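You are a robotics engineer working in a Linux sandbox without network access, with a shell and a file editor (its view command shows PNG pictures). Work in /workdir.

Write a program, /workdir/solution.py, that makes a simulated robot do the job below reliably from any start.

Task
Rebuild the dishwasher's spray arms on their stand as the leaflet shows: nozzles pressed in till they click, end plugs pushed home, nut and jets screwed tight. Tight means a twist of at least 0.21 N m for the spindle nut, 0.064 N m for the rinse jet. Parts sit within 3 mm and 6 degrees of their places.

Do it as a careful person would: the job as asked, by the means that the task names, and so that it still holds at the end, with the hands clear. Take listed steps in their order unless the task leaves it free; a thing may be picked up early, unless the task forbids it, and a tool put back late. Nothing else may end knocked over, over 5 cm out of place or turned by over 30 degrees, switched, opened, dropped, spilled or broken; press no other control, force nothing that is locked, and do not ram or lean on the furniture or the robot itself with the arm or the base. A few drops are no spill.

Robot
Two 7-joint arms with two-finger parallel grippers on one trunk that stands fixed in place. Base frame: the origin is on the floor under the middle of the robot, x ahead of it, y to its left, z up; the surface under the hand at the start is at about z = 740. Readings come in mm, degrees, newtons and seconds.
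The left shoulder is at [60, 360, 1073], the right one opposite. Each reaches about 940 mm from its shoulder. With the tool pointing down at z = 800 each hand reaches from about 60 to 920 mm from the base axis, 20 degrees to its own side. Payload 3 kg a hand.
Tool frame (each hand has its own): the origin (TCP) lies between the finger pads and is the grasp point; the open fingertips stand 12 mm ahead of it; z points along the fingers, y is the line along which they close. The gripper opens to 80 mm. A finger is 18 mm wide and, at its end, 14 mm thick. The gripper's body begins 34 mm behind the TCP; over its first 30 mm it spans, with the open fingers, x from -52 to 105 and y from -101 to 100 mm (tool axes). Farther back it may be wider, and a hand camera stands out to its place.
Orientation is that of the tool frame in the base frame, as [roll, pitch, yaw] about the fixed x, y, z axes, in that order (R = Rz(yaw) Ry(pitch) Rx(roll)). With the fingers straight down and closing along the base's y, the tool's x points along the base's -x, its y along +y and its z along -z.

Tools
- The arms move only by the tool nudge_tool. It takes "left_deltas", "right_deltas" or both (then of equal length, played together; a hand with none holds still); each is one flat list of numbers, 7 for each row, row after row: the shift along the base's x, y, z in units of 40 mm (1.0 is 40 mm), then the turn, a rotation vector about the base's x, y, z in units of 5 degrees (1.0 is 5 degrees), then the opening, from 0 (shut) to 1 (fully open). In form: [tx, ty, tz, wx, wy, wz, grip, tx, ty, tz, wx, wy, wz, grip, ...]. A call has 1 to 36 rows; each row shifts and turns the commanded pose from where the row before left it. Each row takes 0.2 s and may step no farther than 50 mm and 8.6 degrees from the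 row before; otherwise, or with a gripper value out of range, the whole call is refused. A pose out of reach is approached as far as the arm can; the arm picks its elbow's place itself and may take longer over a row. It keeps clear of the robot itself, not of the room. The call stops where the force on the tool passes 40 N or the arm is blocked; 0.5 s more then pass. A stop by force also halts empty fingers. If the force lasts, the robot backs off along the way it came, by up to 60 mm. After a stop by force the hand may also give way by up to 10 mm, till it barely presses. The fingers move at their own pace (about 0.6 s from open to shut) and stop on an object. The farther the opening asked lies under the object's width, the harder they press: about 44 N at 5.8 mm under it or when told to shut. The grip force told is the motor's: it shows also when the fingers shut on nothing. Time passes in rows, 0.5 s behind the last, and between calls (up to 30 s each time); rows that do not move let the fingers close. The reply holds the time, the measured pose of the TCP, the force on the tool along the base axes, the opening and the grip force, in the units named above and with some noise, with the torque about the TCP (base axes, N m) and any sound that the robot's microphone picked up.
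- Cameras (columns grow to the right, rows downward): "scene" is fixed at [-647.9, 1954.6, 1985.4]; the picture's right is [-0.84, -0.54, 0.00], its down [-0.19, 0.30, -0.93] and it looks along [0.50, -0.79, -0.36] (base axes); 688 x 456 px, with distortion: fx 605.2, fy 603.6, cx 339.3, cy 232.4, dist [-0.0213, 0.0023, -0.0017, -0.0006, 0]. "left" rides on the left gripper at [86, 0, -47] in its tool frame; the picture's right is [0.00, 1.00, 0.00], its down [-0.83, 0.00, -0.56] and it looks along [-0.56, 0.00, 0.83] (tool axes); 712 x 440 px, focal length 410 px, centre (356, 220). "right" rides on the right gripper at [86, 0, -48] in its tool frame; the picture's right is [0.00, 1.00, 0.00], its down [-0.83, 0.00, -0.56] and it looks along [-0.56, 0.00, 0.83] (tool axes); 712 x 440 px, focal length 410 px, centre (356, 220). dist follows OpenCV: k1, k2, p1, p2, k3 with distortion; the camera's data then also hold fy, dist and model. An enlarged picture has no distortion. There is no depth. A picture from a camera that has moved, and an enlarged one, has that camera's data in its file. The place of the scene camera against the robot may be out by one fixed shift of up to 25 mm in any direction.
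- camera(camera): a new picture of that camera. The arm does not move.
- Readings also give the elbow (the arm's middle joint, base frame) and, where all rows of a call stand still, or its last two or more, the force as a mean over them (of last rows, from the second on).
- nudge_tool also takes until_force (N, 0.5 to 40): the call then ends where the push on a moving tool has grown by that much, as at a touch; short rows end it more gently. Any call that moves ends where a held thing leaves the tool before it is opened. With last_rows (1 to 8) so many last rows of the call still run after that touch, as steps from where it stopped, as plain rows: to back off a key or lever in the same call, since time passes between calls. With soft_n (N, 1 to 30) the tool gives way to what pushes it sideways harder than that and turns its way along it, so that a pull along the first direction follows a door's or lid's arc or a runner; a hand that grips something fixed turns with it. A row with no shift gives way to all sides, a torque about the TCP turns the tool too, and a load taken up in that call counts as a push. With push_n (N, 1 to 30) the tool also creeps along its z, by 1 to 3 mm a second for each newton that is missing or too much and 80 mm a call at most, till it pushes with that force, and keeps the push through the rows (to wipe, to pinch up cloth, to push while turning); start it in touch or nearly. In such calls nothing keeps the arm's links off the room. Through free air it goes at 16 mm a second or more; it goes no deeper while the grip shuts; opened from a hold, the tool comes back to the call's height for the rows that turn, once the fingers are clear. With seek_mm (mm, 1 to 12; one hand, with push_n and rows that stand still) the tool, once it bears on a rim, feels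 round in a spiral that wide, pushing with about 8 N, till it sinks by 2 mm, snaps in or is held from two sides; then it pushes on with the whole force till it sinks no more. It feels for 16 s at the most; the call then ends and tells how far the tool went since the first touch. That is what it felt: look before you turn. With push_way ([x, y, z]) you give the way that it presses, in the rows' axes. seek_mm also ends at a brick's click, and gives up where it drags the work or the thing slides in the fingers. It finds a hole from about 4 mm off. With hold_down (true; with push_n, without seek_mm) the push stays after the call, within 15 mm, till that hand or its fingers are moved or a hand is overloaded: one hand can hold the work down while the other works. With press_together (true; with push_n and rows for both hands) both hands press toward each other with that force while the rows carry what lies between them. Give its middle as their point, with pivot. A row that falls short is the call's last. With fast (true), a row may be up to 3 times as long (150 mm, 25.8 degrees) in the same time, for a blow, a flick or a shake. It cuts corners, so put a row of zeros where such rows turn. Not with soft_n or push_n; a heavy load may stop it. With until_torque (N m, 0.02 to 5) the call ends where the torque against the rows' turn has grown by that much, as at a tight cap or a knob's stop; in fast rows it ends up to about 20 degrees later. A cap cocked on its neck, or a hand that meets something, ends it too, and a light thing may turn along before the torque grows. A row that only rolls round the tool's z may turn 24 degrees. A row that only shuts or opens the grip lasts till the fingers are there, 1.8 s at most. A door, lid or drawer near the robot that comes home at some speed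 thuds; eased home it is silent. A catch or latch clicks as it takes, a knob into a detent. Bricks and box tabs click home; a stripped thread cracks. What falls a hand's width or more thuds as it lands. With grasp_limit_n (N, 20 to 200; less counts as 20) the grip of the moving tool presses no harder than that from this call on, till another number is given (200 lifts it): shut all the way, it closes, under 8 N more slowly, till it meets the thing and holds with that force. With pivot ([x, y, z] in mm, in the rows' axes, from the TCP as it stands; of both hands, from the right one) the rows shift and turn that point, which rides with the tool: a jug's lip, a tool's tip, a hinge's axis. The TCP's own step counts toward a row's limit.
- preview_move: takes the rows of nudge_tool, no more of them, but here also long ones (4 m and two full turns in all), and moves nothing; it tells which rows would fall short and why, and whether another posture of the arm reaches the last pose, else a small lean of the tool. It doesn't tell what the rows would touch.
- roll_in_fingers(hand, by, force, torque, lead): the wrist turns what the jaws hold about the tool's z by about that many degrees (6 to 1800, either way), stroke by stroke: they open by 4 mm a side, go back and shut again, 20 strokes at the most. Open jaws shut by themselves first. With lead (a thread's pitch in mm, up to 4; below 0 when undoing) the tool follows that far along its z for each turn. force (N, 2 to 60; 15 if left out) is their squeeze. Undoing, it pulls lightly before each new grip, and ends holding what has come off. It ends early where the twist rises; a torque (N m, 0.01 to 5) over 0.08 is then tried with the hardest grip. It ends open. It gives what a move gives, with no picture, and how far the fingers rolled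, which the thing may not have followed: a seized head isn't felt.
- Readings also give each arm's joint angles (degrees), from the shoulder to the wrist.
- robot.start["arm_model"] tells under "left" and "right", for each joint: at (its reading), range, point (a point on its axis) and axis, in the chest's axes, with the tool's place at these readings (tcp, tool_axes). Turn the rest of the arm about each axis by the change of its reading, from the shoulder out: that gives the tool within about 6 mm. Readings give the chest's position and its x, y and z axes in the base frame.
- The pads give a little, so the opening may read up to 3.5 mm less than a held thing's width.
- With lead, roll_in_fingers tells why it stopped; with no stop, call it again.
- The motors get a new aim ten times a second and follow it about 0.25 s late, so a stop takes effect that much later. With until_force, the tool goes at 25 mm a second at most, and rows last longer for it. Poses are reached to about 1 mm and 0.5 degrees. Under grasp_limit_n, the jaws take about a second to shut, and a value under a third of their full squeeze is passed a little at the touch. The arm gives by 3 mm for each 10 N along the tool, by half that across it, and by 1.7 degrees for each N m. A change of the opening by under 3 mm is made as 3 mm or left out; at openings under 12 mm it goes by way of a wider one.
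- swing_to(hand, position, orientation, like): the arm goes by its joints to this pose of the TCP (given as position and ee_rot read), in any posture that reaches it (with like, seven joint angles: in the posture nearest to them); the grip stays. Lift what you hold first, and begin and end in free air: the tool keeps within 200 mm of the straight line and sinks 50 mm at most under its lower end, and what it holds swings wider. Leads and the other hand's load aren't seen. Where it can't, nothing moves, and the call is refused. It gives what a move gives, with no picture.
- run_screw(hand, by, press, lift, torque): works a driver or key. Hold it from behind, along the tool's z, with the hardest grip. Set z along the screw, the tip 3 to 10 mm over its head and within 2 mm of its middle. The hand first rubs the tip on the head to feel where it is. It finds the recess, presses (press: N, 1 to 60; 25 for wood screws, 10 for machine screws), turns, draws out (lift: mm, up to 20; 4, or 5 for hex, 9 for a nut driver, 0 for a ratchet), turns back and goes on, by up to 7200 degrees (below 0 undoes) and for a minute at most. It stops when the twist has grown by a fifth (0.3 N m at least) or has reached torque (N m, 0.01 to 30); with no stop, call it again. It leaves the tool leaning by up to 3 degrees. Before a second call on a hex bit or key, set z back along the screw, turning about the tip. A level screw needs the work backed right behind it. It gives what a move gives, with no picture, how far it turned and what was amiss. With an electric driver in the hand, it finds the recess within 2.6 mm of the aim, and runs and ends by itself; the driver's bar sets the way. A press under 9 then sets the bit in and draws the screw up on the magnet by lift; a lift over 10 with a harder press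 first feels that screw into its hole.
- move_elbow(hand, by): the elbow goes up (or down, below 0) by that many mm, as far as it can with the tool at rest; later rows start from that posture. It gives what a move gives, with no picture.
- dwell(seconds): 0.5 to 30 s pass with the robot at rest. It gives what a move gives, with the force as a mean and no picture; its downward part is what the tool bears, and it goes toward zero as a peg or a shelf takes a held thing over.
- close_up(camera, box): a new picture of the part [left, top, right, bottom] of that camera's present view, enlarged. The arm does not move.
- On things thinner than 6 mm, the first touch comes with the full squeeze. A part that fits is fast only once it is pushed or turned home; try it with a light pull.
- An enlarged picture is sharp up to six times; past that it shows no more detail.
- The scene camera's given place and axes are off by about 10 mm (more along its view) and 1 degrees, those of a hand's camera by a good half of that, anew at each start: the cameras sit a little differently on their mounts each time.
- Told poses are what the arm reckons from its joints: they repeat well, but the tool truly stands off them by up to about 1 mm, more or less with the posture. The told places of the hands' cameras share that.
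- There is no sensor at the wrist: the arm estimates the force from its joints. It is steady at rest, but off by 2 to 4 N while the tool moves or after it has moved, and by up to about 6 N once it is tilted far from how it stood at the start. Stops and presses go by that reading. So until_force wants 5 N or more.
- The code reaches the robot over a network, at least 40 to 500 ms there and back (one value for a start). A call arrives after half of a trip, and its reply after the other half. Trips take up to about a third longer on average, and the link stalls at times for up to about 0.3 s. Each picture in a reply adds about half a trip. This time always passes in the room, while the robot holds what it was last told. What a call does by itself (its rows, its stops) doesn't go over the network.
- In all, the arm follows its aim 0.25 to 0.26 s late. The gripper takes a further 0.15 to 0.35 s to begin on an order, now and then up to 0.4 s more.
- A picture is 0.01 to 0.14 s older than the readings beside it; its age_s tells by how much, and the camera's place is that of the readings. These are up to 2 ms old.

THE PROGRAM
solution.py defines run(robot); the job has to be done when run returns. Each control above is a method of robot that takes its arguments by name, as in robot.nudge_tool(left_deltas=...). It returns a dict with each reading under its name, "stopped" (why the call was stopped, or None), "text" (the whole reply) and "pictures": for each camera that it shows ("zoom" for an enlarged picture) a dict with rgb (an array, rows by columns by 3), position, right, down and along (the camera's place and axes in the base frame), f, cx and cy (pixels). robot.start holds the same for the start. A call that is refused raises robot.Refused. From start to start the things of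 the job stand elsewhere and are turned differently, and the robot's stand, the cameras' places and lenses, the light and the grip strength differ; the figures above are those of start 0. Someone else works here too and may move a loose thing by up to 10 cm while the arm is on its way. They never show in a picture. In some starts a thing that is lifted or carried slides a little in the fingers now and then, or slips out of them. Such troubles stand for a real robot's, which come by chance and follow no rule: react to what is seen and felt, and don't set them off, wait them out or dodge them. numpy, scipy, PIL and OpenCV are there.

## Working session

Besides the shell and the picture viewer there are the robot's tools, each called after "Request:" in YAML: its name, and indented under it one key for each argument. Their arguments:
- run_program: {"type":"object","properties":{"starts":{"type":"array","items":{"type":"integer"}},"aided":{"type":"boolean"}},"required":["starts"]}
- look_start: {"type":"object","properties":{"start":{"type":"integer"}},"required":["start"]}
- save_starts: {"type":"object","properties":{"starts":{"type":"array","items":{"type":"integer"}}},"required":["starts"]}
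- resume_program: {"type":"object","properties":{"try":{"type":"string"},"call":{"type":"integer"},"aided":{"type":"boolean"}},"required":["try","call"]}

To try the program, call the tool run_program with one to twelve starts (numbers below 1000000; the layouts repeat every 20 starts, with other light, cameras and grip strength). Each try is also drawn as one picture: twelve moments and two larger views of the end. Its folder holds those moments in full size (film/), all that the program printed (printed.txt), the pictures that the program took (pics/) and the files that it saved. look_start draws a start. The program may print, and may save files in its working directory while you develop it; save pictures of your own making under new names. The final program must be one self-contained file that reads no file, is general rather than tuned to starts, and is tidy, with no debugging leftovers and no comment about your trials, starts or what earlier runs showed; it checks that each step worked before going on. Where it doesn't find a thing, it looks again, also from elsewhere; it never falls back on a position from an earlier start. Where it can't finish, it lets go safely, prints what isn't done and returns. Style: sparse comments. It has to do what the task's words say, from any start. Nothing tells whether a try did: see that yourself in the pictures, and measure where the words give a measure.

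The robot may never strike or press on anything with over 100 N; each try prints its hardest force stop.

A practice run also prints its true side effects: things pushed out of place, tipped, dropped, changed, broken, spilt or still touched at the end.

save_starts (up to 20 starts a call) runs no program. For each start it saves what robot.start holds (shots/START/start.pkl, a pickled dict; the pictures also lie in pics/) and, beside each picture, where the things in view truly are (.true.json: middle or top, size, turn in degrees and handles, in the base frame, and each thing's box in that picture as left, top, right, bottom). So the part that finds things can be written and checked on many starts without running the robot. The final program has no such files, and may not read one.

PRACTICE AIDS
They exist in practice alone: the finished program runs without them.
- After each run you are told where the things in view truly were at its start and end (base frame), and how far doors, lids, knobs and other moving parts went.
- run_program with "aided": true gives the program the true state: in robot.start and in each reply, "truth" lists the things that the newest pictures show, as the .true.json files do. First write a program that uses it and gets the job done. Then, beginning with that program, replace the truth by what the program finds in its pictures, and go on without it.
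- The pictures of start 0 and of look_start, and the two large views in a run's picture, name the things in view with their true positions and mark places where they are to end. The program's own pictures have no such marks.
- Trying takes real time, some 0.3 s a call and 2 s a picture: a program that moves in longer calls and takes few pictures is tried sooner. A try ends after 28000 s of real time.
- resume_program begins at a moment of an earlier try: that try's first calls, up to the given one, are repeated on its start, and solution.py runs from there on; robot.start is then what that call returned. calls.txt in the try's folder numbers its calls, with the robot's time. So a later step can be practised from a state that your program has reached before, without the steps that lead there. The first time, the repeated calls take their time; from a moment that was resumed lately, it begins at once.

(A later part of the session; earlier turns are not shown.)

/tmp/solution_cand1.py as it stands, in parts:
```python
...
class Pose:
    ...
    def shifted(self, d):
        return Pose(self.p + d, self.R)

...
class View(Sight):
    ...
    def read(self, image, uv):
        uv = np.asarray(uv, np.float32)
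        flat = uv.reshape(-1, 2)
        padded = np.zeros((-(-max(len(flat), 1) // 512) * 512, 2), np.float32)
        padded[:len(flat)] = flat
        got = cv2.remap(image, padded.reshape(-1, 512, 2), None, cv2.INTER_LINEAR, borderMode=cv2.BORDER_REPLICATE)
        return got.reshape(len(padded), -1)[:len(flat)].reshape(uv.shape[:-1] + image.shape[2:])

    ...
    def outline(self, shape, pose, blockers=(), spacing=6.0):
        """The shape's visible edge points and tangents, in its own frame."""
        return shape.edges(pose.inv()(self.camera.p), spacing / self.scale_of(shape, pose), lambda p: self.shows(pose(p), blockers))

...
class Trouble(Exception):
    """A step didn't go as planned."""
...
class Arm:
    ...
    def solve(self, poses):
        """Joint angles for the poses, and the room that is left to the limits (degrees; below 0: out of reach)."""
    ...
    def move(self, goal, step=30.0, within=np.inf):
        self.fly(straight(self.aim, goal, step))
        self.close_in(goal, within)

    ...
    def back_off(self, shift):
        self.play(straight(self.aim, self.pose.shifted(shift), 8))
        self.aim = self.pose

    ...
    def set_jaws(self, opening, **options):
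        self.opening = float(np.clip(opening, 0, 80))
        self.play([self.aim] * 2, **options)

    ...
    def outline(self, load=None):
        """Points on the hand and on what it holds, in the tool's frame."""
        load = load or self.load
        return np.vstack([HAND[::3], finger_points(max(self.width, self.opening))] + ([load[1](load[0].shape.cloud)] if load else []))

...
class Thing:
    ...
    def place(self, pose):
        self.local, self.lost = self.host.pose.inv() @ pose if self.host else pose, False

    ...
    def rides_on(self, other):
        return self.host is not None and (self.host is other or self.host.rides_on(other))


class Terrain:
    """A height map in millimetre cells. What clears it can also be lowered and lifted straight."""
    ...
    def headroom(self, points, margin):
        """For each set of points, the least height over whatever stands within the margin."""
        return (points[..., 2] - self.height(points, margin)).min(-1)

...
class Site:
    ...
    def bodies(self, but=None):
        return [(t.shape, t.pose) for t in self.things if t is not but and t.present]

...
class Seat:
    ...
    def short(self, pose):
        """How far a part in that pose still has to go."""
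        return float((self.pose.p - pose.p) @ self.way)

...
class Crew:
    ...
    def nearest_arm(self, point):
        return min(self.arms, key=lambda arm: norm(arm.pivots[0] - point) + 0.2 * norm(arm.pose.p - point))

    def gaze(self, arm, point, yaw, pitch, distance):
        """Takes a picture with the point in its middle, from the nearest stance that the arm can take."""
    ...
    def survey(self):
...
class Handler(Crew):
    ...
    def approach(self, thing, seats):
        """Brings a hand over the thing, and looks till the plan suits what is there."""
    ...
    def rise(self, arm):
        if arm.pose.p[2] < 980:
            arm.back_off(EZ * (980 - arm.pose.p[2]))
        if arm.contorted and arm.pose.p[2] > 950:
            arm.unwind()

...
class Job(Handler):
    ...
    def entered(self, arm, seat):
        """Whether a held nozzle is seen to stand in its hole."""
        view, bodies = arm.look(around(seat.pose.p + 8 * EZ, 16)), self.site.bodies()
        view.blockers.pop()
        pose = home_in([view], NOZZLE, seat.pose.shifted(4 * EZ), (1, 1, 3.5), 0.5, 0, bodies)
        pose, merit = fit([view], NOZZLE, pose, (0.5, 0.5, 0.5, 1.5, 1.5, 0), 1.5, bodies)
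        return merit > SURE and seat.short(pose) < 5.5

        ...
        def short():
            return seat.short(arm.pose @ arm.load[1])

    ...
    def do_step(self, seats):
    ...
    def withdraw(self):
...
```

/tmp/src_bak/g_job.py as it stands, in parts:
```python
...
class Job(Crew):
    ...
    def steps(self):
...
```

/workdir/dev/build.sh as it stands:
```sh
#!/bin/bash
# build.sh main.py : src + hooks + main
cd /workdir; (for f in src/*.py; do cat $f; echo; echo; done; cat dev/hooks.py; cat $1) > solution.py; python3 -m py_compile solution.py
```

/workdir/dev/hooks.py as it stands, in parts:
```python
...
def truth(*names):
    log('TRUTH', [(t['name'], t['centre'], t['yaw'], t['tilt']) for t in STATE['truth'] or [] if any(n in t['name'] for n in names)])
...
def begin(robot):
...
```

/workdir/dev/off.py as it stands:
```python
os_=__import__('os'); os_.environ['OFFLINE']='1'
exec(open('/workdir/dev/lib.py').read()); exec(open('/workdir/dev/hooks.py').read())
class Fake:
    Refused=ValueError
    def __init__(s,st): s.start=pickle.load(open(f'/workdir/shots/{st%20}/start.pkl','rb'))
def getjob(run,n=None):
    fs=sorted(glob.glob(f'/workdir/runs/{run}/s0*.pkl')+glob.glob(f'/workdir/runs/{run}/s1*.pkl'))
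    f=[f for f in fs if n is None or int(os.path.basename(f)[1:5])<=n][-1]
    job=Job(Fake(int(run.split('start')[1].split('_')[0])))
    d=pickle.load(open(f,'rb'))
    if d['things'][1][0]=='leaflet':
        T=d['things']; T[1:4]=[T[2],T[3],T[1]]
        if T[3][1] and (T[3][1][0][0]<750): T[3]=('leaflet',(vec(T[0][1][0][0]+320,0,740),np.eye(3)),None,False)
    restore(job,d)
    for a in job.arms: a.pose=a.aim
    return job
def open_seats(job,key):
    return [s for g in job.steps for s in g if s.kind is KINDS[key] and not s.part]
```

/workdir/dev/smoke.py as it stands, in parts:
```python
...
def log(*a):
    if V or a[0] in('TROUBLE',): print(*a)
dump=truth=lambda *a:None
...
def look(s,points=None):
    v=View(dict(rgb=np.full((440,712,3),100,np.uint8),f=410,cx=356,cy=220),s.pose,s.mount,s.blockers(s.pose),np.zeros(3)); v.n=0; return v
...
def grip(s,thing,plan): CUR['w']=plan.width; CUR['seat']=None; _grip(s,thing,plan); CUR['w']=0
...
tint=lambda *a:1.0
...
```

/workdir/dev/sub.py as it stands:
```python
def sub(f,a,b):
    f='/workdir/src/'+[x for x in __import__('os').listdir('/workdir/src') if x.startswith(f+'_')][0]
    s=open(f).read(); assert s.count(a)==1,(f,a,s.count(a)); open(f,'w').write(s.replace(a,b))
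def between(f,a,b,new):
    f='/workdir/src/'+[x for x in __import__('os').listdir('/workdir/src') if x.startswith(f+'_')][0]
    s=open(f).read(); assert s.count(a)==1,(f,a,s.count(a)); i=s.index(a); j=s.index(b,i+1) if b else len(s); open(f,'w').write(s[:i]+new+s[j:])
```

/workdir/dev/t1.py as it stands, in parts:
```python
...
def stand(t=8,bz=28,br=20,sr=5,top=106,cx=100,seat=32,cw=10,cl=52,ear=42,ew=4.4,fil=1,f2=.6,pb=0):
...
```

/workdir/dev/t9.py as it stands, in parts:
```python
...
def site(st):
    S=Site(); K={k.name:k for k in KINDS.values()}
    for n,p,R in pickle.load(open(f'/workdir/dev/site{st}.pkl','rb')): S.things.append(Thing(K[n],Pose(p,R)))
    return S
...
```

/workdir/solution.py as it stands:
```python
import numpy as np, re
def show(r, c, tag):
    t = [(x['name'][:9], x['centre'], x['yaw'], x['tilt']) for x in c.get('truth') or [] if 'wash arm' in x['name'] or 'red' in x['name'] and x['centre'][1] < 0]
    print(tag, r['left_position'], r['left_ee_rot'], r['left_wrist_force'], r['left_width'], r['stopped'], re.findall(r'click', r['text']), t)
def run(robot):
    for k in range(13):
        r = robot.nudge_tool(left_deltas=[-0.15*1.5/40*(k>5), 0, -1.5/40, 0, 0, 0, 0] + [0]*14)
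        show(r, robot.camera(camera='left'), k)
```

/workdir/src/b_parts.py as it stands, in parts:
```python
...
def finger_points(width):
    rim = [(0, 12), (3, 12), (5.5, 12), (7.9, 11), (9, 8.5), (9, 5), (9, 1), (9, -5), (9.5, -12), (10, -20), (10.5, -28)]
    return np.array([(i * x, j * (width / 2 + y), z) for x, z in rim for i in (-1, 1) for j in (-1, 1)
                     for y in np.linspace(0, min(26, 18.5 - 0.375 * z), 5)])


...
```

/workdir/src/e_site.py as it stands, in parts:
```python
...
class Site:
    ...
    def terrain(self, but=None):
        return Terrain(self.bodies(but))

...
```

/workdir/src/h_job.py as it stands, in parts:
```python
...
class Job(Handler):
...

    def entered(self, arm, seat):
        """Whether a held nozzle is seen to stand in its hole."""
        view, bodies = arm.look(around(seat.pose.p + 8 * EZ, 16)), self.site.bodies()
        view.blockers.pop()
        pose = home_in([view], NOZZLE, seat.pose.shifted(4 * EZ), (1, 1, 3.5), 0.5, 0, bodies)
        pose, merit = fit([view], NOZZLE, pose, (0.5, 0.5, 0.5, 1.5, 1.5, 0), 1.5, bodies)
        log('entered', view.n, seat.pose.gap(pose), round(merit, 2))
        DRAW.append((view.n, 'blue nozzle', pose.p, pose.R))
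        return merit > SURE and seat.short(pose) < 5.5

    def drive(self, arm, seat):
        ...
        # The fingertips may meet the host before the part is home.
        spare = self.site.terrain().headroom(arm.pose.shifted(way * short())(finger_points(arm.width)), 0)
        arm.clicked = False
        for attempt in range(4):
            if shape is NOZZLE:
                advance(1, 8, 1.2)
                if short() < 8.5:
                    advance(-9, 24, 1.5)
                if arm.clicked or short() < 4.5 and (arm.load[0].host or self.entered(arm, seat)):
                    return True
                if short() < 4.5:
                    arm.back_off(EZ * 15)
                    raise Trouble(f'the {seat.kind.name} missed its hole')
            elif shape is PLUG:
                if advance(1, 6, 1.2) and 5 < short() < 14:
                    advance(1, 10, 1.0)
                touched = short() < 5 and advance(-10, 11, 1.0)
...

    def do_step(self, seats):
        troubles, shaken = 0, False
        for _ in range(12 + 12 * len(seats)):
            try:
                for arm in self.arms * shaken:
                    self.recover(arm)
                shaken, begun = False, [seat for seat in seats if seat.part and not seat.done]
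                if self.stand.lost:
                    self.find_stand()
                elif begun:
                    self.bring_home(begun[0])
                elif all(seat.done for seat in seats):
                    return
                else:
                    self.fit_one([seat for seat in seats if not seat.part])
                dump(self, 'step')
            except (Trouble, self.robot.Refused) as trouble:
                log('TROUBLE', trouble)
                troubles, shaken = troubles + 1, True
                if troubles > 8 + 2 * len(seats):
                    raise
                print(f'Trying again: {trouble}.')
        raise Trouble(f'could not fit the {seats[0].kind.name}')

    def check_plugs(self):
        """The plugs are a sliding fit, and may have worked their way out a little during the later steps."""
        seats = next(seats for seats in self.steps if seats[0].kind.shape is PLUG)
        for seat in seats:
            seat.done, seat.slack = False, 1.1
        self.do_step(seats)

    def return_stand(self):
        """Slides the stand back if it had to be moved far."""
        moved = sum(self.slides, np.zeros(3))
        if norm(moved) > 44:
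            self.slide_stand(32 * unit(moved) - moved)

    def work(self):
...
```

```bash
cd /workdir && sed -n 172,176p src/b_parts.py && python3 - <<'E'
exec(open('/workdir/dev/sub.py').read())
sub('h','''    def entered(self, arm, seat):
        """Whether a held nozzle is seen to stand in its hole."""''','''    def missed(self, arm, seat):
        """Whether a held nozzle is seen to stand on the rim. Pulling back one that is in its hole would lift the wash arm."""''')
sub('h','return merit > SURE and seat.short(pose) < 5.5','return merit > SURE and seat.short(pose) > 6')
sub('h','(arm.load[0].host or self.entered(arm, seat))','(arm.load[0].host or not self.missed(arm, seat))')
sub('h','''    def do_step(self, seats):
        troubles, shaken = 0, False
''','''    def do_step(self, seats, shaken=False):
        troubles = 0
''')
sub('h','''                print(f'Trying again: {trouble}.')
        raise Trouble(f'could not fit the {seats[0].kind.name}')
''','''                print(f'Trying again: {trouble}.')
                if troubles % 2 == 0 and seats[0].host is self.wash and not self.steps[5][0].part:
                    self.check_wash_arm()
        raise Trouble(f'could not fit the {seats[0].kind.name}')

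    def check_wash_arm(self):
        """Till the coupling is on, the wash arm may come off the stand. Then it is put back, with what is fitted to it."""
        wash, seats = self.wash, self.steps[1]
        seats[0].done = False
        self.do_step(seats, shaken=True)
        view = self.gaze(self.nearest_arm(wash.middle), wash.middle, 0, 15, 300)
        riders = [thing for thing in self.site.things if thing.host is wash]
        ways = wash.pose, wash.pose @ Pose(R=rz(180))
        log('ways', [sum(tint([view], t.kind, pose @ t.local) for t in riders) for pose in ways]); truth('wash', 'plug')
        wash.place(max(ways, key=lambda pose: sum(tint([view], t.kind, pose @ t.local) for t in riders) + 0.2 * (pose is ways[0])))
''')
sub('e','''        return Terrain(self.bodies(but))''','''        return Terrain((t.shape, t.pose) for t in self.things if t.present and t is not but and not t.rides_on(but))''')
E
cat > dev/m9.py <<'E'
import random
RND = random.Random()
class Got(Exception): pass
def knock_off(job):
    """takes the wash arm off the stand behind the job's back"""
    wash, seats = job.wash, job.steps[1]
    plan = job.approach(wash, seats); believed = wash.pose; job.grip(wash, plan); arm = plan.arm
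    arm.move(arm.aim.shifted(EZ * 85), step=10)
    part, held = arm.pose @ arm.load[1], arm.load[1]
    terrain = job.site.terrain(but=wash)
    for _ in range(500):
        goal = Pose(part.p + part.R[:, 1] * RND.choice((-1, 1)) * RND.uniform(45, 85) + part.R[:, 0] * RND.uniform(-60, 60), rz(RND.uniform(-28, 28)) @ part.R)
        goal.p[2] += 4 - terrain.headroom(goal(wash.shape.cloud), 2)
        tool = goal @ held.inv()
        if goal.p[2] < 800 and goal.p[0] > 400 and arm.solve([tool])[1][0] > 6 and terrain.headroom(tool(arm.outline()), 4) > 1 and terrain.headroom(tool(finger_points(arm.width + 16)), 3) > 1: break
    else:
        log('NO SPOT'); raise Got()
    arm.move(Pose((*tool.p[:2], arm.aim.p[2]), tool.R), step=15); arm.move(tool, step=10)
    log('SABOTAGE', goal.p, goal.yaw)
    arm.set_jaws(arm.width + 14); arm.back_off(EZ * 40)
    wash.held, arm.load = False, None; wash.place(believed)
    job.rise(arm); arm.look(); truth('wash arm')
_fit = Job.fit_one
COUNT = {}
def fit_one(self, seats):
    if sum(t.host is self.wash for t in self.site.things) == COUNT['at'] and self.wash.host and not COUNT.get('done'):
        COUNT['done'] = True; knock_off(self)
    return _fit(self, seats)
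Job.fit_one = fit_one
def run(robot):
    job = begin(robot)
    RND.seed(str(robot.start['left_position']) + str(robot.start['pictures']['left']['position']))
    COUNT['at'] = RND.choice((1, 1, 2, 3, 3, 4, 5, 5, 7)); log('AT', COUNT)
    try:
        job.survey(); dump(job, 'survey')
        for seats in job.steps[:6]: job.do_step(seats)
    except Exception:
        log(traceback.format_exc())
    dump(job, 'end')
    job.withdraw()
    log('UNDONE', [seat.kind.name for seats in job.steps[:6] for seat in seats if not seat.done])
E
grep -n "rides_on" src/*.py | head; grep -n "entered" dev/smoke.py; sed -i 's/Job.entered=[^;]*/Job.missed=lambda *a:False/' dev/smoke.py; sed -n 30,60p dev/smoke.py
```

```text
    wash=Kind('wash arm', WASH_ARM, 'steel', 2, [UPRIGHT, rx(90)],
              [Grip('y', 36, (x, 0, 9), (9, 8), 4.0 * (x > 50)) for x in (0, 33, 70)] + [Grip('x', 36, (0, 0, 23), (18, 5), PINCH)]),
    blue=Kind('blue nozzle', NOZZLE, 'blue', 24, [ON_SIDE, UPSIDE_DOWN, ry(53), UPRIGHT], NOZZLE_GRIPS, stem=7),
    red=Kind('red nozzle', NOZZLE, 'red', 24, [ON_SIDE, UPSIDE_DOWN, ry(53), UPRIGHT], NOZZLE_GRIPS, stem=7),
    plug=Kind('end plug', PLUG, 'green', 2, [UPRIGHT, ON_SIDE, ry(103), rx(90)],
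src/e_site.py:40:    def rides_on(self, other):
src/e_site.py:41:        return self.host is not None and (self.host is other or self.host.rides_on(other))
src/e_site.py:89:        return Terrain((t.shape, t.pose) for t in self.things if t.present and t is not but and not t.rides_on(but))
src/e_site.py:96:        others = [t for t in self.things if t is not thing and t not in riders and (t.present or t.rides_on(thing))]
src/e_site.py:97:        blockers = [(t.shape, pose @ thing.pose.inv() @ t.pose if t.rides_on(thing) else t.pose) for t in others]
Job.drive=drive
fit=lambda views,shape,pose,*a,**k:(pose,0.8 if random.random()>P else 0.2)
home_in=lambda views,shape,pose,*a,**k:pose
tint=lambda *a:1.0
slide=lambda views,shape,pose,offsets,yaws=(0,),*a:np.zeros((len(yaws),len(offsets)))
def search(s,thing,views=()): thing.lost=False
Crew.search=search
for t in job.site.things:
    if t.lost and t.pose is None: t.place(Pose((420+30*random.random(),140+200*random.random(),740))@t.kind.rests[1])
t0=time.time()
try:
    for seats in job.steps: job.do_step(seats); print(seats[0].kind.name,round(time.time()-t0),flush=True)
    job.check_plugs()
except Trouble as t: print('STOP',t)
job.withdraw(); print([s.done for g in job.steps for s in g])
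```

```bash
cd /workdir && dev/build.sh dev/m9.py && timeout 500 python3 dev/smoke.py 035_start26 | tail -4
```

```text
thrust ring 85
spindle nut 90
rinse jet 97
[True, True, True, True, True, True, True, True, True, True, True, True, True, True, True, True]
```

Request:
run_program:
  starts: [111,202,203,204,205,206,207,208,209,210,212,201]
  aided: true

```text
start 111: the program ran to its end; ended at 1551 s after 722 calls; force stops 0; side effects: none; picture: runs/051_start111/film.png
truly, at the start (base frame, mm): spray arm stand middle [577.0, -27.0, 793.0], turned 29.0 degrees; bearing bush middle [392.0, -244.0, 769.0], turned -92.0 degrees; steel wash arm middle [577.0, 423.0, 774.0], turned -7.0 degrees; square coupling middle [395.0, -312.0, 775.0], turned -92.0 degrees; steel rinse arm middle [503.0, -381.0, 768.0], turned -92.0 degrees; thrust ring middle [457.0, -247.0, 764.0], turned -92.0 degrees; arm end plug middle [623.0, 302.0, 775.0], turned -100.0 degrees; arm end plug middle [691.0, 294.0, 775.0], turned -100.0 degrees; spindle nut middle [545.0, -310.0, 768.0], turned -92.0 degrees; blue wash nozzle middle [460.0, 366.0, 763.0], turned -97.0 degrees; blue wash nozzle middle [543.0, 173.0, 748.0], turned -166.0 degrees; blue wash nozzle middle [391.0, 351.0, 748.0], turned -166.0 degrees; blue wash nozzle middle [562.0, 294.0, 763.0], turned -97.0 degrees; red wash nozzle middle [452.0, 307.0, 763.0], turned -97.0 degrees; red wash nozzle middle [395.0, 252.0, 748.0], turned -89.0 degrees; rinse jet middle [627.0, -252.0, 765.0], turned -92.0 degrees
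truly, at the end (base frame, mm): spray arm stand middle [577.0, -27.0, 793.0], turned 29.0 degrees; steel wash arm middle [578.0, -27.0, 788.0], turned 29.0 degrees; square coupling middle [578.0, -27.0, 807.0], turned -60.0 degrees; steel rinse arm middle [503.0, -381.0, 768.0], turned -92.0 degrees; thrust ring middle [457.0, -247.0, 764.0], turned -92.0 degrees; arm end plug middle [705.0, 43.0, 783.0], turned 30.0 degrees; arm end plug middle [451.0, -98.0, 783.0], turned -151.0 degrees; spindle nut middle [545.0, -310.0, 768.0], turned -92.0 degrees; blue wash nozzle middle [506.0, -67.0, 795.0], turned -81.0 degrees; blue wash nozzle middle [620.0, -4.0, 795.0], turned -61.0 degrees; blue wash nozzle middle [536.0, -50.0, 797.0], turned 30.0 degrees; blue wash nozzle middle [649.0, 12.0, 795.0], turned -106.0 degrees; red wash nozzle middle [476.0, -84.0, 795.0], turned -86.0 degrees; red wash nozzle middle [679.0, 29.0, 796.0], turned 76.0 degrees; rinse jet middle [627.0, -252.0, 765.0], turned -92.0 degrees; rinse jet middle [625.0, -312.0, 765.0], turned -92.0 degrees
Trying again: the fingers did not close on the blue nozzle.
Trying again: the blue nozzle did not go on.
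Trying again: the wash arm is not in its place.

start 202: the program ran to its end; ended at 14022 s after 3930 calls; force stops 0; side effects: none; picture: runs/051_start202/film.png
truly, at the start (base frame, mm): spray arm stand middle [674.0, -88.0, 793.0], turned 174.0 degrees; bearing bush middle [506.0, -348.0, 769.0], turned -73.0 degrees; steel wash arm middle [682.0, 374.0, 774.0], turned -5.0 degrees; square coupling middle [530.0, -411.0, 775.0], turned -73.0 degrees; steel rinse arm middle [655.0, -442.0, 768.0], turned -73.0 degrees; thrust ring middle [568.0, -329.0, 764.0], turned -73.0 degrees; arm end plug middle [731.0, 255.0, 775.0], turned -99.0 degrees; arm end plug middle [799.0, 249.0, 775.0], turned -99.0 degrees; spindle nut middle [671.0, -360.0, 768.0], turned -73.0 degrees; blue wash nozzle middle [473.0, 195.0, 748.0], turned -34.0 degrees; blue wash nozzle middle [500.0, 165.0, 748.0], turned 176.0 degrees; blue wash nozzle middle [561.0, 255.0, 763.0], turned 164.0 degrees; blue wash nozzle middle [670.0, 245.0, 763.0], turned -95.0 degrees; red wash nozzle middle [547.0, 122.0, 748.0], turned -167.0 degrees; red wash nozzle middle [676.0, 304.0, 763.0], turned -95.0 degrees; rinse jet middle [730.0, -279.0, 765.0], turned -73.0 degrees
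truly, at the end (base frame, mm): spray arm stand middle [674.0, -88.0, 793.0], turned 174.0 degrees; bearing bush middle [674.0, -87.0, 779.0], turned -103.0 degrees; steel wash arm middle [700.0, -40.0, 783.0], turned -29.0 degrees; square coupling middle [530.0, -411.0, 775.0], turned -73.0 degrees; steel rinse arm middle [655.0, -442.0, 768.0], turned -73.0 degrees; thrust ring middle [568.0, -329.0, 764.0], turned -73.0 degrees; arm end plug middle [731.0, 255.0, 775.0], turned 132.0 degrees; arm end plug middle [799.0, 249.0, 775.0], turned 132.0 degrees; spindle nut middle [671.0, -360.0, 768.0], turned -73.0 degrees; blue wash nozzle middle [769.0, -78.0, 807.0], turned 76.0 degrees; blue wash nozzle middle [485.0, 69.0, 748.0], turned 166.0 degrees; blue wash nozzle middle [561.0, 255.0, 763.0], turned 164.0 degrees; blue wash nozzle middle [670.0, 245.0, 763.0], turned -95.0 degrees; red wash nozzle middle [547.0, 122.0, 748.0], turned -167.0 degrees; red wash nozzle middle [676.0, 304.0, 763.0], turned -95.0 degrees; rinse jet middle [730.0, -279.0, 765.0], turned -73.0 degrees
Trying again: the blue nozzle did not go on.
Trying again: the blue nozzle did not go on.
Trying again: the wash arm is not in its place.
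Trying again: found no free grasp on the wash arm.
Trying again: found no free grasp on the wash arm.
Trying again: found no free grasp on the wash arm.
Trying again: found no free grasp on the wash arm.
Trying again: found no free grasp on the wash arm.
Trying again: could not find the wash arm.
Trying again: found no free grasp on the wash arm.
Trying again: found no free grasp on the wash arm.
Trying again: found no free grasp on the wash arm.

start 203: the program ran to its end; ended at 1404 s after 690 calls; force stops 0; side effects: none; picture: runs/051_start203/film.png
truly, at the start (base frame, mm): spray arm stand middle [484.0, 78.0, 793.0], turned 81.0 degrees; bearing bush middle [418.0, -165.0, 769.0], turned -99.0 degrees; steel wash arm middle [530.0, 418.0, 774.0], turned 1.0 degrees; square coupling middle [412.0, -232.0, 775.0], turned -99.0 degrees; steel rinse arm middle [510.0, -315.0, 768.0], turned -99.0 degrees; thrust ring middle [482.0, -176.0, 764.0], turned -99.0 degrees; arm end plug middle [591.0, 305.0, 775.0], turned -93.0 degrees; arm end plug middle [659.0, 306.0, 775.0], turned -93.0 degrees; spindle nut middle [562.0, -250.0, 768.0], turned -99.0 degrees; blue wash nozzle middle [421.0, 347.0, 763.0], turned -89.0 degrees; blue wash nozzle middle [517.0, 477.0, 748.0], turned -22.0 degrees; blue wash nozzle middle [476.0, 288.0, 763.0], turned -89.0 degrees; blue wash nozzle middle [531.0, 288.0, 763.0], turned -89.0 degrees; red wash nozzle middle [421.0, 287.0, 763.0], turned -89.0 degrees; red wash nozzle middle [362.0, 345.0, 748.0], turned -132.0 degrees; rinse jet middle [650.0, -203.0, 765.0], turned -99.0 degrees
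truly, at the end (base frame, mm): spray arm stand middle [484.0, 78.0, 793.0], turned 81.0 degrees; steel wash arm middle [484.0, 78.0, 788.0], turned -99.0 degrees; square coupling middle [485.0, 78.0, 807.0], turned -99.0 degrees; steel rinse arm middle [510.0, -315.0, 768.0], turned -99.0 degrees; thrust ring middle [482.0, -176.0, 764.0], turned -99.0 degrees; arm end plug middle [462.0, -66.0, 783.0], turned -97.0 degrees; arm end plug middle [507.0, 221.0, 783.0], turned 81.0 degrees; spindle nut middle [562.0, -250.0, 768.0], turned -99.0 degrees; blue wash nozzle middle [472.0, -3.0, 795.0], turned -68.0 degrees; blue wash nozzle middle [492.0, 125.0, 795.0], turned 23.0 degrees; blue wash nozzle middle [477.0, 30.0, 795.0], turned -53.0 degrees; blue wash nozzle middle [497.0, 159.0, 795.0], turned -68.0 degrees; red wash nozzle middle [466.0, -37.0, 795.0], turned 170.0 degrees; red wash nozzle middle [502.0, 192.0, 795.0], turned 34.0 degrees; rinse jet middle [650.0, -203.0, 765.0], turned -99.0 degrees; rinse jet middle [640.0, -263.0, 765.0], turned -99.0 degrees
Trying again: the red nozzle did not go on.
Trying again: the red nozzle did not go on.
Trying again: the wash arm is not in its place.

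start 204: the program ran to its end; ended at 1278 s after 703 calls; force stops 0; side effects: none; picture: runs/051_start204/film.png
truly, at the start (base frame, mm): spray arm stand middle [635.0, 45.0, 793.0], turned 10.0 degrees; bearing bush middle [487.0, -214.0, 769.0], turned -99.0 degrees; steel wash arm middle [583.0, 375.0, 774.0], turned 0.0 degrees; square coupling middle [482.0, -281.0, 775.0], turned -99.0 degrees; steel rinse arm middle [581.0, -363.0, 768.0], turned -99.0 degrees; thrust ring middle [552.0, -224.0, 764.0], turned -99.0 degrees; arm end plug middle [643.0, 261.0, 775.0], turned -93.0 degrees; arm end plug middle [711.0, 262.0, 775.0], turned -93.0 degrees; spindle nut middle [631.0, -297.0, 768.0], turned -99.0 degrees; blue wash nozzle middle [473.0, 305.0, 763.0], turned -90.0 degrees; blue wash nozzle middle [499.0, 168.0, 748.0], turned -43.0 degrees; blue wash nozzle middle [528.0, 245.0, 763.0], turned -90.0 degrees; blue wash nozzle middle [543.0, 424.0, 748.0], turned 59.0 degrees; red wash nozzle middle [414.0, 234.0, 748.0], turned -142.0 degrees; red wash nozzle middle [583.0, 305.0, 763.0], turned -90.0 degrees; rinse jet middle [720.0, -250.0, 765.0], turned -99.0 degrees
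truly, at the end (base frame, mm): spray arm stand middle [635.0, 45.0, 793.0], turned 10.0 degrees; bearing bush middle [635.0, 44.0, 779.0], turned 65.0 degrees; steel wash arm middle [634.0, 45.0, 788.0], turned 10.0 degrees; square coupling middle [635.0, 44.0, 807.0], turned -80.0 degrees; steel rinse arm middle [581.0, -363.0, 768.0], turned -99.0 degrees; thrust ring middle [552.0, -224.0, 764.0], turned -99.0 degrees; arm end plug middle [777.0, 70.0, 783.0], turned 9.0 degrees; arm end plug middle [492.0, 20.0, 783.0], turned -170.0 degrees; spindle nut middle [631.0, -297.0, 768.0], turned -99.0 degrees; blue wash nozzle middle [587.0, 36.0, 795.0], turned 41.0 degrees; blue wash nozzle middle [554.0, 30.0, 795.0], turned 115.0 degrees; blue wash nozzle middle [682.0, 53.0, 795.0], turned -95.0 degrees; blue wash nozzle middle [715.0, 59.0, 796.0], turned 86.0 degrees; red wash nozzle middle [520.0, 24.0, 795.0], turned -30.0 degrees; red wash nozzle middle [749.0, 65.0, 795.0], turned -95.0 degrees; rinse jet middle [720.0, -250.0, 765.0], turned -99.0 degrees
Trying again: the blue nozzle did not go on.
Trying again: the blue nozzle did not go on.
Trying again: the wash arm is not in its place.

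start 205: the program ran to its end; ended at 1984 s after 810 calls; force stops 2, the hardest at 46 N; side effects: none; picture: runs/051_start205/film.png
truly, at the start (base frame, mm): spray arm stand middle [685.0, -92.0, 793.0], turned -111.0 degrees; bearing bush middle [541.0, -321.0, 769.0], turned -99.0 degrees; steel wash arm middle [656.0, 303.0, 774.0], turned -3.0 degrees; square coupling middle [535.0, -388.0, 775.0], turned -99.0 degrees; steel rinse arm middle [634.0, -470.0, 768.0], turned -99.0 degrees; thrust ring middle [605.0, -331.0, 764.0], turned -99.0 degrees; arm end plug middle [711.0, 186.0, 775.0], turned -96.0 degrees; arm end plug middle [779.0, 183.0, 775.0], turned -96.0 degrees; spindle nut middle [685.0, -404.0, 768.0], turned -99.0 degrees; blue wash nozzle middle [543.0, 238.0, 763.0], turned -93.0 degrees; blue wash nozzle middle [598.0, 235.0, 763.0], turned -93.0 degrees; blue wash nozzle middle [505.0, 110.0, 748.0], turned 146.0 degrees; blue wash nozzle middle [650.0, 173.0, 763.0], turned -93.0 degrees; red wash nozzle middle [474.0, 227.0, 748.0], turned 75.0 degrees; red wash nozzle middle [619.0, 376.0, 748.0], turned 27.0 degrees; rinse jet middle [773.0, -358.0, 765.0], turned -99.0 degrees
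truly, at the end (base frame, mm): spray arm stand middle [685.0, -92.0, 793.0], turned -111.0 degrees; bearing bush middle [685.0, -92.0, 779.0], turned -104.0 degrees; steel wash arm middle [685.0, -92.0, 788.0], turned -111.0 degrees; square coupling middle [685.0, -91.0, 807.0], turned -111.0 degrees; steel rinse arm middle [634.0, -470.0, 768.0], turned -99.0 degrees; thrust ring middle [605.0, -331.0, 764.0], turned -99.0 degrees; arm end plug middle [737.0, 43.0, 783.0], turned 69.0 degrees; arm end plug middle [633.0, -227.0, 783.0], turned -111.0 degrees; spindle nut middle [685.0, -404.0, 768.0], turned -99.0 degrees; blue wash nozzle middle [656.0, -168.0, 795.0], turned -114.0 degrees; blue wash nozzle middle [668.0, -137.0, 795.0], turned 160.0 degrees; blue wash nozzle middle [715.0, -15.0, 795.0], turned 156.0 degrees; blue wash nozzle middle [702.0, -47.0, 795.0], turned -115.0 degrees; red wash nozzle middle [727.0, 16.0, 795.0], turned 90.0 degrees; red wash nozzle middle [643.0, -200.0, 795.0], turned -67.0 degrees; rinse jet middle [773.0, -358.0, 765.0], turned -99.0 degrees
Trying again: the blue nozzle is not in its place.
Trying again: the fingers did not close on the red nozzle.
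Trying again: the red nozzle did not go on.
Trying again: the wash arm is not in its place.

start 206: the program ran to its end; ended at 1069 s after 638 calls; force stops 0; side effects: none; picture: runs/051_start206/film.png
truly, at the start (base frame, mm): spray arm stand middle [595.0, -25.0, 793.0], turned 9.0 degrees; bearing bush middle [460.0, -265.0, 769.0], turned -84.0 degrees; steel wash arm middle [577.0, 450.0, 774.0], turned -3.0 degrees; square coupling middle [472.0, -331.0, 775.0], turned -84.0 degrees; steel rinse arm middle [588.0, -386.0, 768.0], turned -84.0 degrees; thrust ring middle [525.0, -259.0, 764.0], turned -84.0 degrees; arm end plug middle [631.0, 333.0, 775.0], turned -96.0 degrees; arm end plug middle [699.0, 330.0, 775.0], turned -96.0 degrees; spindle nut middle [621.0, -309.0, 768.0], turned -84.0 degrees; blue wash nozzle middle [464.0, 386.0, 763.0], turned -93.0 degrees; blue wash nozzle middle [519.0, 383.0, 763.0], turned -93.0 degrees; blue wash nozzle middle [516.0, 323.0, 763.0], turned -93.0 degrees; blue wash nozzle middle [571.0, 320.0, 763.0], turned -93.0 degrees; red wash nozzle middle [461.0, 326.0, 763.0], turned -93.0 degrees; red wash nozzle middle [402.0, 362.0, 748.0], turned 37.0 degrees; rinse jet middle [694.0, -241.0, 765.0], turned -84.0 degrees
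truly, at the end (base frame, mm): spray arm stand middle [595.0, -25.0, 793.0], turned 9.0 degrees; bearing bush middle [595.0, -26.0, 779.0], turned -59.0 degrees; steel wash arm middle [596.0, -25.0, 788.0], turned 9.0 degrees; square coupling middle [595.0, -25.0, 807.0], turned -81.0 degrees; steel rinse arm middle [588.0, -386.0, 768.0], turned -84.0 degrees; thrust ring middle [525.0, -259.0, 764.0], turned -84.0 degrees; arm end plug middle [739.0, -4.0, 783.0], turned 9.0 degrees; arm end plug middle [452.0, -46.0, 783.0], turned -171.0 degrees; spindle nut middle [621.0, -309.0, 768.0], turned -84.0 degrees; blue wash nozzle middle [643.0, -18.0, 795.0], turned -84.0 degrees; blue wash nozzle middle [548.0, -32.0, 795.0], turned 169.0 degrees; blue wash nozzle middle [677.0, -13.0, 795.0], turned -98.0 degrees; blue wash nozzle middle [515.0, -37.0, 795.0], turned -99.0 degrees; red wash nozzle middle [710.0, -8.0, 795.0], turned -54.0 degrees; red wash nozzle middle [481.0, -42.0, 797.0], turned -108.0 degrees; rinse jet middle [694.0, -241.0, 765.0], turned -84.0 degrees
Trying again: the blue nozzle did not go on.
Trying again: the blue nozzle did not go on.
Trying again: the wash arm is not in its place.

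start 207: the program ran to its end; ended at 2317 s after 841 calls; force stops 0; side effects: none; picture: runs/051_start207/film.png
truly, at the start (base frame, mm): spray arm stand middle [582.0, -94.0, 793.0], turned -13.0 degrees; bearing bush middle [498.0, -260.0, 769.0], turned -88.0 degrees; steel wash arm middle [595.0, 375.0, 774.0], turned 0.0 degrees; square coupling middle [506.0, -327.0, 775.0], turned -88.0 degrees; steel rinse arm middle [618.0, -389.0, 768.0], turned -88.0 degrees; thrust ring middle [563.0, -258.0, 764.0], turned -88.0 degrees; arm end plug middle [655.0, 261.0, 775.0], turned -94.0 degrees; arm end plug middle [723.0, 261.0, 775.0], turned -94.0 degrees; spindle nut middle [655.0, -315.0, 768.0], turned -88.0 degrees; blue wash nozzle middle [425.0, 312.0, 748.0], turned -60.0 degrees; blue wash nozzle middle [600.0, 172.0, 748.0], turned 50.0 degrees; blue wash nozzle middle [540.0, 245.0, 763.0], turned -90.0 degrees; blue wash nozzle middle [595.0, 245.0, 763.0], turned -90.0 degrees; red wash nozzle middle [500.0, 176.0, 748.0], turned -70.0 degrees; red wash nozzle middle [595.0, 305.0, 763.0], turned -90.0 degrees; rinse jet middle [733.0, -252.0, 765.0], turned -88.0 degrees
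truly, at the end (base frame, mm): spray arm stand middle [582.0, -94.0, 793.0], turned -13.0 degrees; bearing bush middle [582.0, -94.0, 779.0], turned -138.0 degrees; steel wash arm middle [605.0, -172.0, 767.0], turned -11.0 degrees; square coupling middle [506.0, -327.0, 775.0], turned -88.0 degrees; steel rinse arm middle [618.0, -389.0, 768.0], turned -88.0 degrees; thrust ring middle [563.0, -258.0, 764.0], turned -88.0 degrees; arm end plug middle [655.0, 261.0, 775.0], turned 150.0 degrees; arm end plug middle [723.0, 261.0, 775.0], turned 150.0 degrees; spindle nut middle [655.0, -315.0, 768.0], turned -88.0 degrees; blue wash nozzle middle [652.0, -179.0, 777.0], turned 109.0 degrees; blue wash nozzle middle [525.0, -154.0, 770.0], turned -86.0 degrees; blue wash nozzle middle [685.0, -186.0, 779.0], turned -103.0 degrees; blue wash nozzle middle [558.0, -160.0, 771.0], turned -147.0 degrees; red wash nozzle middle [491.0, -147.0, 767.0], turned 19.0 degrees; red wash nozzle middle [595.0, 305.0, 763.0], turned -63.0 degrees; rinse jet middle [733.0, -252.0, 765.0], turned -88.0 degrees
Trying again: the red nozzle did not go on.
Trying again: the red nozzle did not go on.
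Trying again: the wash arm is not in its place.
Trying again: found no way to take the wash arm.
Trying again: found no way to take the wash arm.
Trying again: found no way to take the wash arm.
Trying again: found no way to take the wash arm.
Trying again: found no way to take the wash arm.
Trying again: found no way to take the wash arm.
Trying again: found no way to take the wash arm.
Trying again: found no way to take the wash arm.
Trying again: found no way to take the wash arm.

start 208: the program ran to its end; ended at 1690 s after 828 calls; force stops 0; side effects: none; picture: runs/051_start208/film.png
truly, at the start (base frame, mm): spray arm stand middle [626.0, 66.0, 793.0], turned -165.0 degrees; bearing bush middle [504.0, -250.0, 769.0], turned -73.0 degrees; steel wash arm middle [645.0, 475.0, 774.0], turned 0.0 degrees; square coupling middle [529.0, -313.0, 775.0], turned -73.0 degrees; steel rinse arm middle [653.0, -343.0, 768.0], turned -73.0 degrees; thrust ring middle [566.0, -231.0, 764.0], turned -73.0 degrees; arm end plug middle [705.0, 361.0, 775.0], turned -94.0 degrees; arm end plug middle [773.0, 361.0, 775.0], turned -94.0 degrees; spindle nut middle [670.0, -261.0, 768.0], turned -73.0 degrees; blue wash nozzle middle [472.0, 344.0, 748.0], turned -80.0 degrees; blue wash nozzle middle [467.0, 369.0, 748.0], turned 151.0 degrees; blue wash nozzle middle [561.0, 527.0, 748.0], turned -84.0 degrees; blue wash nozzle middle [683.0, 280.0, 748.0], turned -14.0 degrees; red wash nozzle middle [514.0, 279.0, 748.0], turned -89.0 degrees; red wash nozzle middle [645.0, 405.0, 763.0], turned -90.0 degrees; rinse jet middle [728.0, -180.0, 765.0], turned -73.0 degrees
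truly, at the end (base frame, mm): spray arm stand middle [626.0, 66.0, 793.0], turned -165.0 degrees; bearing bush middle [625.0, 66.0, 779.0], turned 59.0 degrees; steel wash arm middle [625.0, 66.0, 788.0], turned 15.0 degrees; square coupling middle [625.0, 66.0, 807.0], turned -75.0 degrees; steel rinse arm middle [653.0, -343.0, 768.0], turned -73.0 degrees; arm end plug middle [767.0, 103.0, 782.0], turned 14.0 degrees; arm end plug middle [485.0, 29.0, 783.0], turned -165.0 degrees; spindle nut middle [670.0, -261.0, 768.0], turned -73.0 degrees; blue wash nozzle middle [546.0, 45.0, 796.0], turned -91.0 degrees; blue wash nozzle middle [704.0, 87.0, 797.0], turned -75.0 degrees; blue wash nozzle middle [671.0, 78.0, 795.0], turned 29.0 degrees; blue wash nozzle middle [579.0, 53.0, 795.0], turned -151.0 degrees; red wash nozzle middle [737.0, 95.0, 795.0], turned -169.0 degrees; red wash nozzle middle [513.0, 36.0, 795.0], turned -105.0 degrees
Trying again: the end plug did not go on.
Trying again: the end plug did not go on.
Trying again: the wash arm is not in its place.

start 209: the program ran to its end; ended at 1532 s after 755 calls; force stops 0; side effects: none; picture: runs/051_start209/film.png
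truly, at the start (base frame, mm): spray arm stand middle [603.0, -69.0, 793.0], turned -118.0 degrees; bearing bush middle [477.0, -357.0, 769.0], turned -93.0 degrees; steel wash arm middle [595.0, 325.0, 774.0], turned 0.0 degrees; square coupling middle [479.0, -425.0, 775.0], turned -93.0 degrees; steel rinse arm middle [586.0, -496.0, 768.0], turned -93.0 degrees; thrust ring middle [542.0, -361.0, 764.0], turned -93.0 degrees; arm end plug middle [655.0, 211.0, 775.0], turned -94.0 degrees; arm end plug middle [723.0, 211.0, 775.0], turned -94.0 degrees; spindle nut middle [629.0, -425.0, 768.0], turned -93.0 degrees; blue wash nozzle middle [449.0, 126.0, 748.0], turned -9.0 degrees; blue wash nozzle middle [533.0, 128.0, 748.0], turned -165.0 degrees; blue wash nozzle middle [581.0, 126.0, 748.0], turned -75.0 degrees; blue wash nozzle middle [425.0, 279.0, 748.0], turned 4.0 degrees; red wash nozzle middle [485.0, 195.0, 763.0], turned -90.0 degrees; red wash nozzle middle [595.0, 255.0, 763.0], turned -90.0 degrees; rinse jet middle [712.0, -369.0, 765.0], turned -93.0 degrees
truly, at the end (base frame, mm): spray arm stand middle [603.0, -69.0, 793.0], turned -118.0 degrees; steel wash arm middle [603.0, -69.0, 788.0], turned -118.0 degrees; square coupling middle [604.0, -69.0, 807.0], turned -28.0 degrees; steel rinse arm middle [586.0, -496.0, 768.0], turned -93.0 degrees; thrust ring middle [542.0, -361.0, 764.0], turned -93.0 degrees; arm end plug middle [536.0, -197.0, 783.0], turned -117.0 degrees; arm end plug middle [670.0, 59.0, 783.0], turned 62.0 degrees; spindle nut middle [629.0, -425.0, 768.0], turned -93.0 degrees; blue wash nozzle middle [641.0, 4.0, 796.0], turned 138.0 degrees; blue wash nozzle middle [581.0, -112.0, 795.0], turned -135.0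 degrees; blue wash nozzle middle [626.0, -26.0, 795.0], turned 136.0 degrees; blue wash nozzle middle [565.0, -142.0, 795.0], turned 161.0 degrees; red wash nozzle middle [550.0, -172.0, 795.0], turned 92.0 degrees; red wash nozzle middle [657.0, 34.0, 795.0], turned -118.0 degrees
Trying again: the red nozzle did not go on.
Trying again: the red nozzle did not go on.
Trying again: the wash arm is not in its place.

start 210: the program ran to its end; ended at 1769 s after 919 calls; force stops 0; side effects: none; picture: runs/051_start210/film.png
truly, at the start (base frame, mm): spray arm stand middle [550.0, 97.0, 793.0], turned 52.0 degrees; bearing bush middle [469.0, -130.0, 769.0], turned -100.0 degrees; steel wash arm middle [592.0, 517.0, 774.0], turned -6.0 degrees; square coupling middle [462.0, -197.0, 775.0], turned -100.0 degrees; steel rinse arm middle [560.0, -280.0, 768.0], turned -100.0 degrees; thrust ring middle [533.0, -141.0, 764.0], turned -100.0 degrees; arm end plug middle [641.0, 398.0, 775.0], turned -100.0 degrees; arm end plug middle [708.0, 391.0, 775.0], turned -100.0 degrees; spindle nut middle [611.0, -215.0, 768.0], turned -100.0 degrees; blue wash nozzle middle [460.0, 317.0, 748.0], turned 128.0 degrees; blue wash nozzle middle [442.0, 273.0, 748.0], turned -167.0 degrees; blue wash nozzle middle [525.0, 394.0, 763.0], turned -96.0 degrees; blue wash nozzle middle [600.0, 319.0, 750.0], turned -177.0 degrees; red wash nozzle middle [499.0, 578.0, 748.0], turned 30.0 degrees; red wash nozzle middle [585.0, 448.0, 763.0], turned -96.0 degrees; rinse jet middle [700.0, -169.0, 765.0], turned -100.0 degrees
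truly, at the end (base frame, mm): spray arm stand middle [550.0, 97.0, 793.0], turned 52.0 degrees; steel wash arm middle [550.0, 98.0, 788.0], turned 52.0 degrees; square coupling middle [551.0, 98.0, 807.0], turned -128.0 degrees; steel rinse arm middle [560.0, -280.0, 768.0], turned -100.0 degrees; thrust ring middle [533.0, -141.0, 764.0], turned -100.0 degrees; arm end plug middle [461.0, -16.0, 783.0], turned -128.0 degrees; arm end plug middle [640.0, 212.0, 783.0], turned 51.0 degrees; spindle nut middle [611.0, -215.0, 768.0], turned -100.0 degrees; blue wash nozzle middle [580.0, 135.0, 797.0], turned -61.0 degrees; blue wash nozzle middle [499.0, 33.0, 795.0], turned -40.0 degrees; blue wash nozzle middle [601.0, 162.0, 795.0], turned -93.0 degrees; blue wash nozzle middle [520.0, 60.0, 796.0], turned -72.0 degrees; red wash nozzle middle [622.0, 189.0, 795.0], turned 66.0 degrees
Trying again: the right arm did not get through (stopped in row 8 (right hand): the held thing left the tool; the commanded pose is now the measured one).
Trying again: the blue nozzle did not go on.
Trying again: the blue nozzle did not go on.
Trying again: the wash arm is not in its place.
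Trying again: found no free grasp on the blue nozzle.
Trying again: found no free grasp on the blue nozzle.

start 212: the program ran to its end; ended at 6177 s after 2180 calls; force stops 0; side effects: none; picture: runs/051_start212/film.png
truly, at the start (base frame, mm): spray arm stand middle [515.0, -7.0, 793.0], turned -38.0 degrees; bearing bush middle [404.0, -323.0, 769.0], turned -73.0 degrees; steel wash arm middle [545.0, 375.0, 774.0], turned 0.0 degrees; square coupling middle [428.0, -386.0, 775.0], turned -73.0 degrees; steel rinse arm middle [553.0, -417.0, 768.0], turned -73.0 degrees; thrust ring middle [467.0, -304.0, 764.0], turned -73.0 degrees; arm end plug middle [605.0, 261.0, 775.0], turned -94.0 degrees; arm end plug middle [673.0, 261.0, 775.0], turned -94.0 degrees; spindle nut middle [570.0, -336.0, 768.0], turned -73.0 degrees; blue wash nozzle middle [375.0, 241.0, 748.0], turned -73.0 degrees; blue wash nozzle middle [445.0, 175.0, 748.0], turned -45.0 degrees; blue wash nozzle middle [483.0, 425.0, 748.0], turned 176.0 degrees; blue wash nozzle middle [510.0, 172.0, 748.0], turned 84.0 degrees; red wash nozzle middle [435.0, 245.0, 763.0], turned -90.0 degrees; red wash nozzle middle [372.0, 294.0, 748.0], turned 23.0 degrees; rinse jet middle [629.0, -255.0, 765.0], turned -73.0 degrees
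truly, at the end (base frame, mm): spray arm stand middle [515.0, -7.0, 793.0], turned -38.0 degrees; bearing bush middle [514.0, -6.0, 779.0], turned -52.0 degrees; steel wash arm middle [420.0, -150.0, 755.0], turned -147.0 degrees; square coupling middle [428.0, -386.0, 775.0], turned -73.0 degrees; steel rinse arm middle [553.0, -417.0, 768.0], turned -73.0 degrees; thrust ring middle [467.0, -304.0, 764.0], turned -73.0 degrees; arm end plug middle [605.0, 261.0, 775.0], turned 141.0 degrees; arm end plug middle [673.0, 261.0, 775.0], turned 141.0 degrees; spindle nut middle [570.0, -336.0, 768.0], turned -73.0 degrees; blue wash nozzle middle [587.0, -175.0, 749.0], turned -168.0 degrees; blue wash nozzle middle [451.0, 181.0, 748.0], turned 49.0 degrees; blue wash nozzle middle [510.0, 172.0, 748.0], turned 84.0 degrees; red wash nozzle middle [435.0, 245.0, 763.0], turned -90.0 degrees; red wash nozzle middle [372.0, 294.0, 748.0], turned 23.0 degrees; rinse jet middle [629.0, -255.0, 765.0], turned -73.0 degrees; rinse jet middle [647.0, -313.0, 765.0], turned -73.0 degrees
Trying again: the blue nozzle did not go on.
Trying again: the right arm did not get through (stopped in row 4 (right hand): the held thing left the tool; the commanded pose is now the measured one).
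Trying again: the wash arm is not in its place.
Trying again: the left arm did not get through (stopped in row 6 (left hand): the held thing left the tool; the commanded pose is now the measured one).

start 201: the program ran to its end; ended at 1546 s after 765 calls; force stops 0; side effects: none; picture: runs/051_start201/film.png
truly, at the start (base frame, mm): spray arm stand middle [583.0, -46.0, 793.0], turned -38.0 degrees; bearing bush middle [472.0, -246.0, 769.0], turned -99.0 degrees; steel wash arm middle [564.0, 352.0, 774.0], turned 17.0 degrees; square coupling middle [467.0, -313.0, 775.0], turned -99.0 degrees; steel rinse arm middle [566.0, -395.0, 768.0], turned -99.0 degrees; thrust ring middle [536.0, -256.0, 764.0], turned -99.0 degrees; arm end plug middle [655.0, 260.0, 775.0], turned -76.0 degrees; arm end plug middle [720.0, 281.0, 775.0], turned -76.0 degrees; spindle nut middle [616.0, -329.0, 768.0], turned -99.0 degrees; blue wash nozzle middle [456.0, 144.0, 748.0], turned -80.0 degrees; blue wash nozzle middle [533.0, 268.0, 763.0], turned -73.0 degrees; blue wash nozzle middle [550.0, 211.0, 763.0], turned -73.0 degrees; blue wash nozzle middle [423.0, 237.0, 748.0], turned -11.0 degrees; red wash nozzle middle [498.0, 195.0, 763.0], turned -73.0 degrees; red wash nozzle middle [585.0, 285.0, 763.0], turned -73.0 degrees; rinse jet middle [704.0, -282.0, 765.0], turned -99.0 degrees
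truly, at the end (base frame, mm): spray arm stand middle [583.0, -46.0, 793.0], turned -38.0 degrees; steel wash arm middle [583.0, -46.0, 788.0], turned -38.0 degrees; square coupling middle [582.0, -46.0, 807.0], turned -38.0 degrees; steel rinse arm middle [566.0, -395.0, 768.0], turned -99.0 degrees; thrust ring middle [536.0, -256.0, 764.0], turned -99.0 degrees; arm end plug middle [469.0, 44.0, 783.0], turned 142.0 degrees; arm end plug middle [696.0, -136.0, 783.0], turned -38.0 degrees; spindle nut middle [616.0, -329.0, 768.0], turned -99.0 degrees; blue wash nozzle middle [647.0, -97.0, 795.0], turned -28.0 degrees; blue wash nozzle middle [620.0, -76.0, 795.0], turned -97.0 degrees; blue wash nozzle middle [545.0, -16.0, 795.0], turned -66.0 degrees; blue wash nozzle middle [518.0, 5.0, 796.0], turned 36.0 degrees; red wash nozzle middle [674.0, -118.0, 795.0], turned 53.0 degrees; red wash nozzle middle [492.0, 26.0, 795.0], turned -66.0 degrees; rinse jet middle [695.0, -341.0, 765.0], turned -99.0 degrees
Trying again: the red nozzle did not go on.
Trying again: the red nozzle did not go on.
Trying again: the wash arm is not in its place.
```

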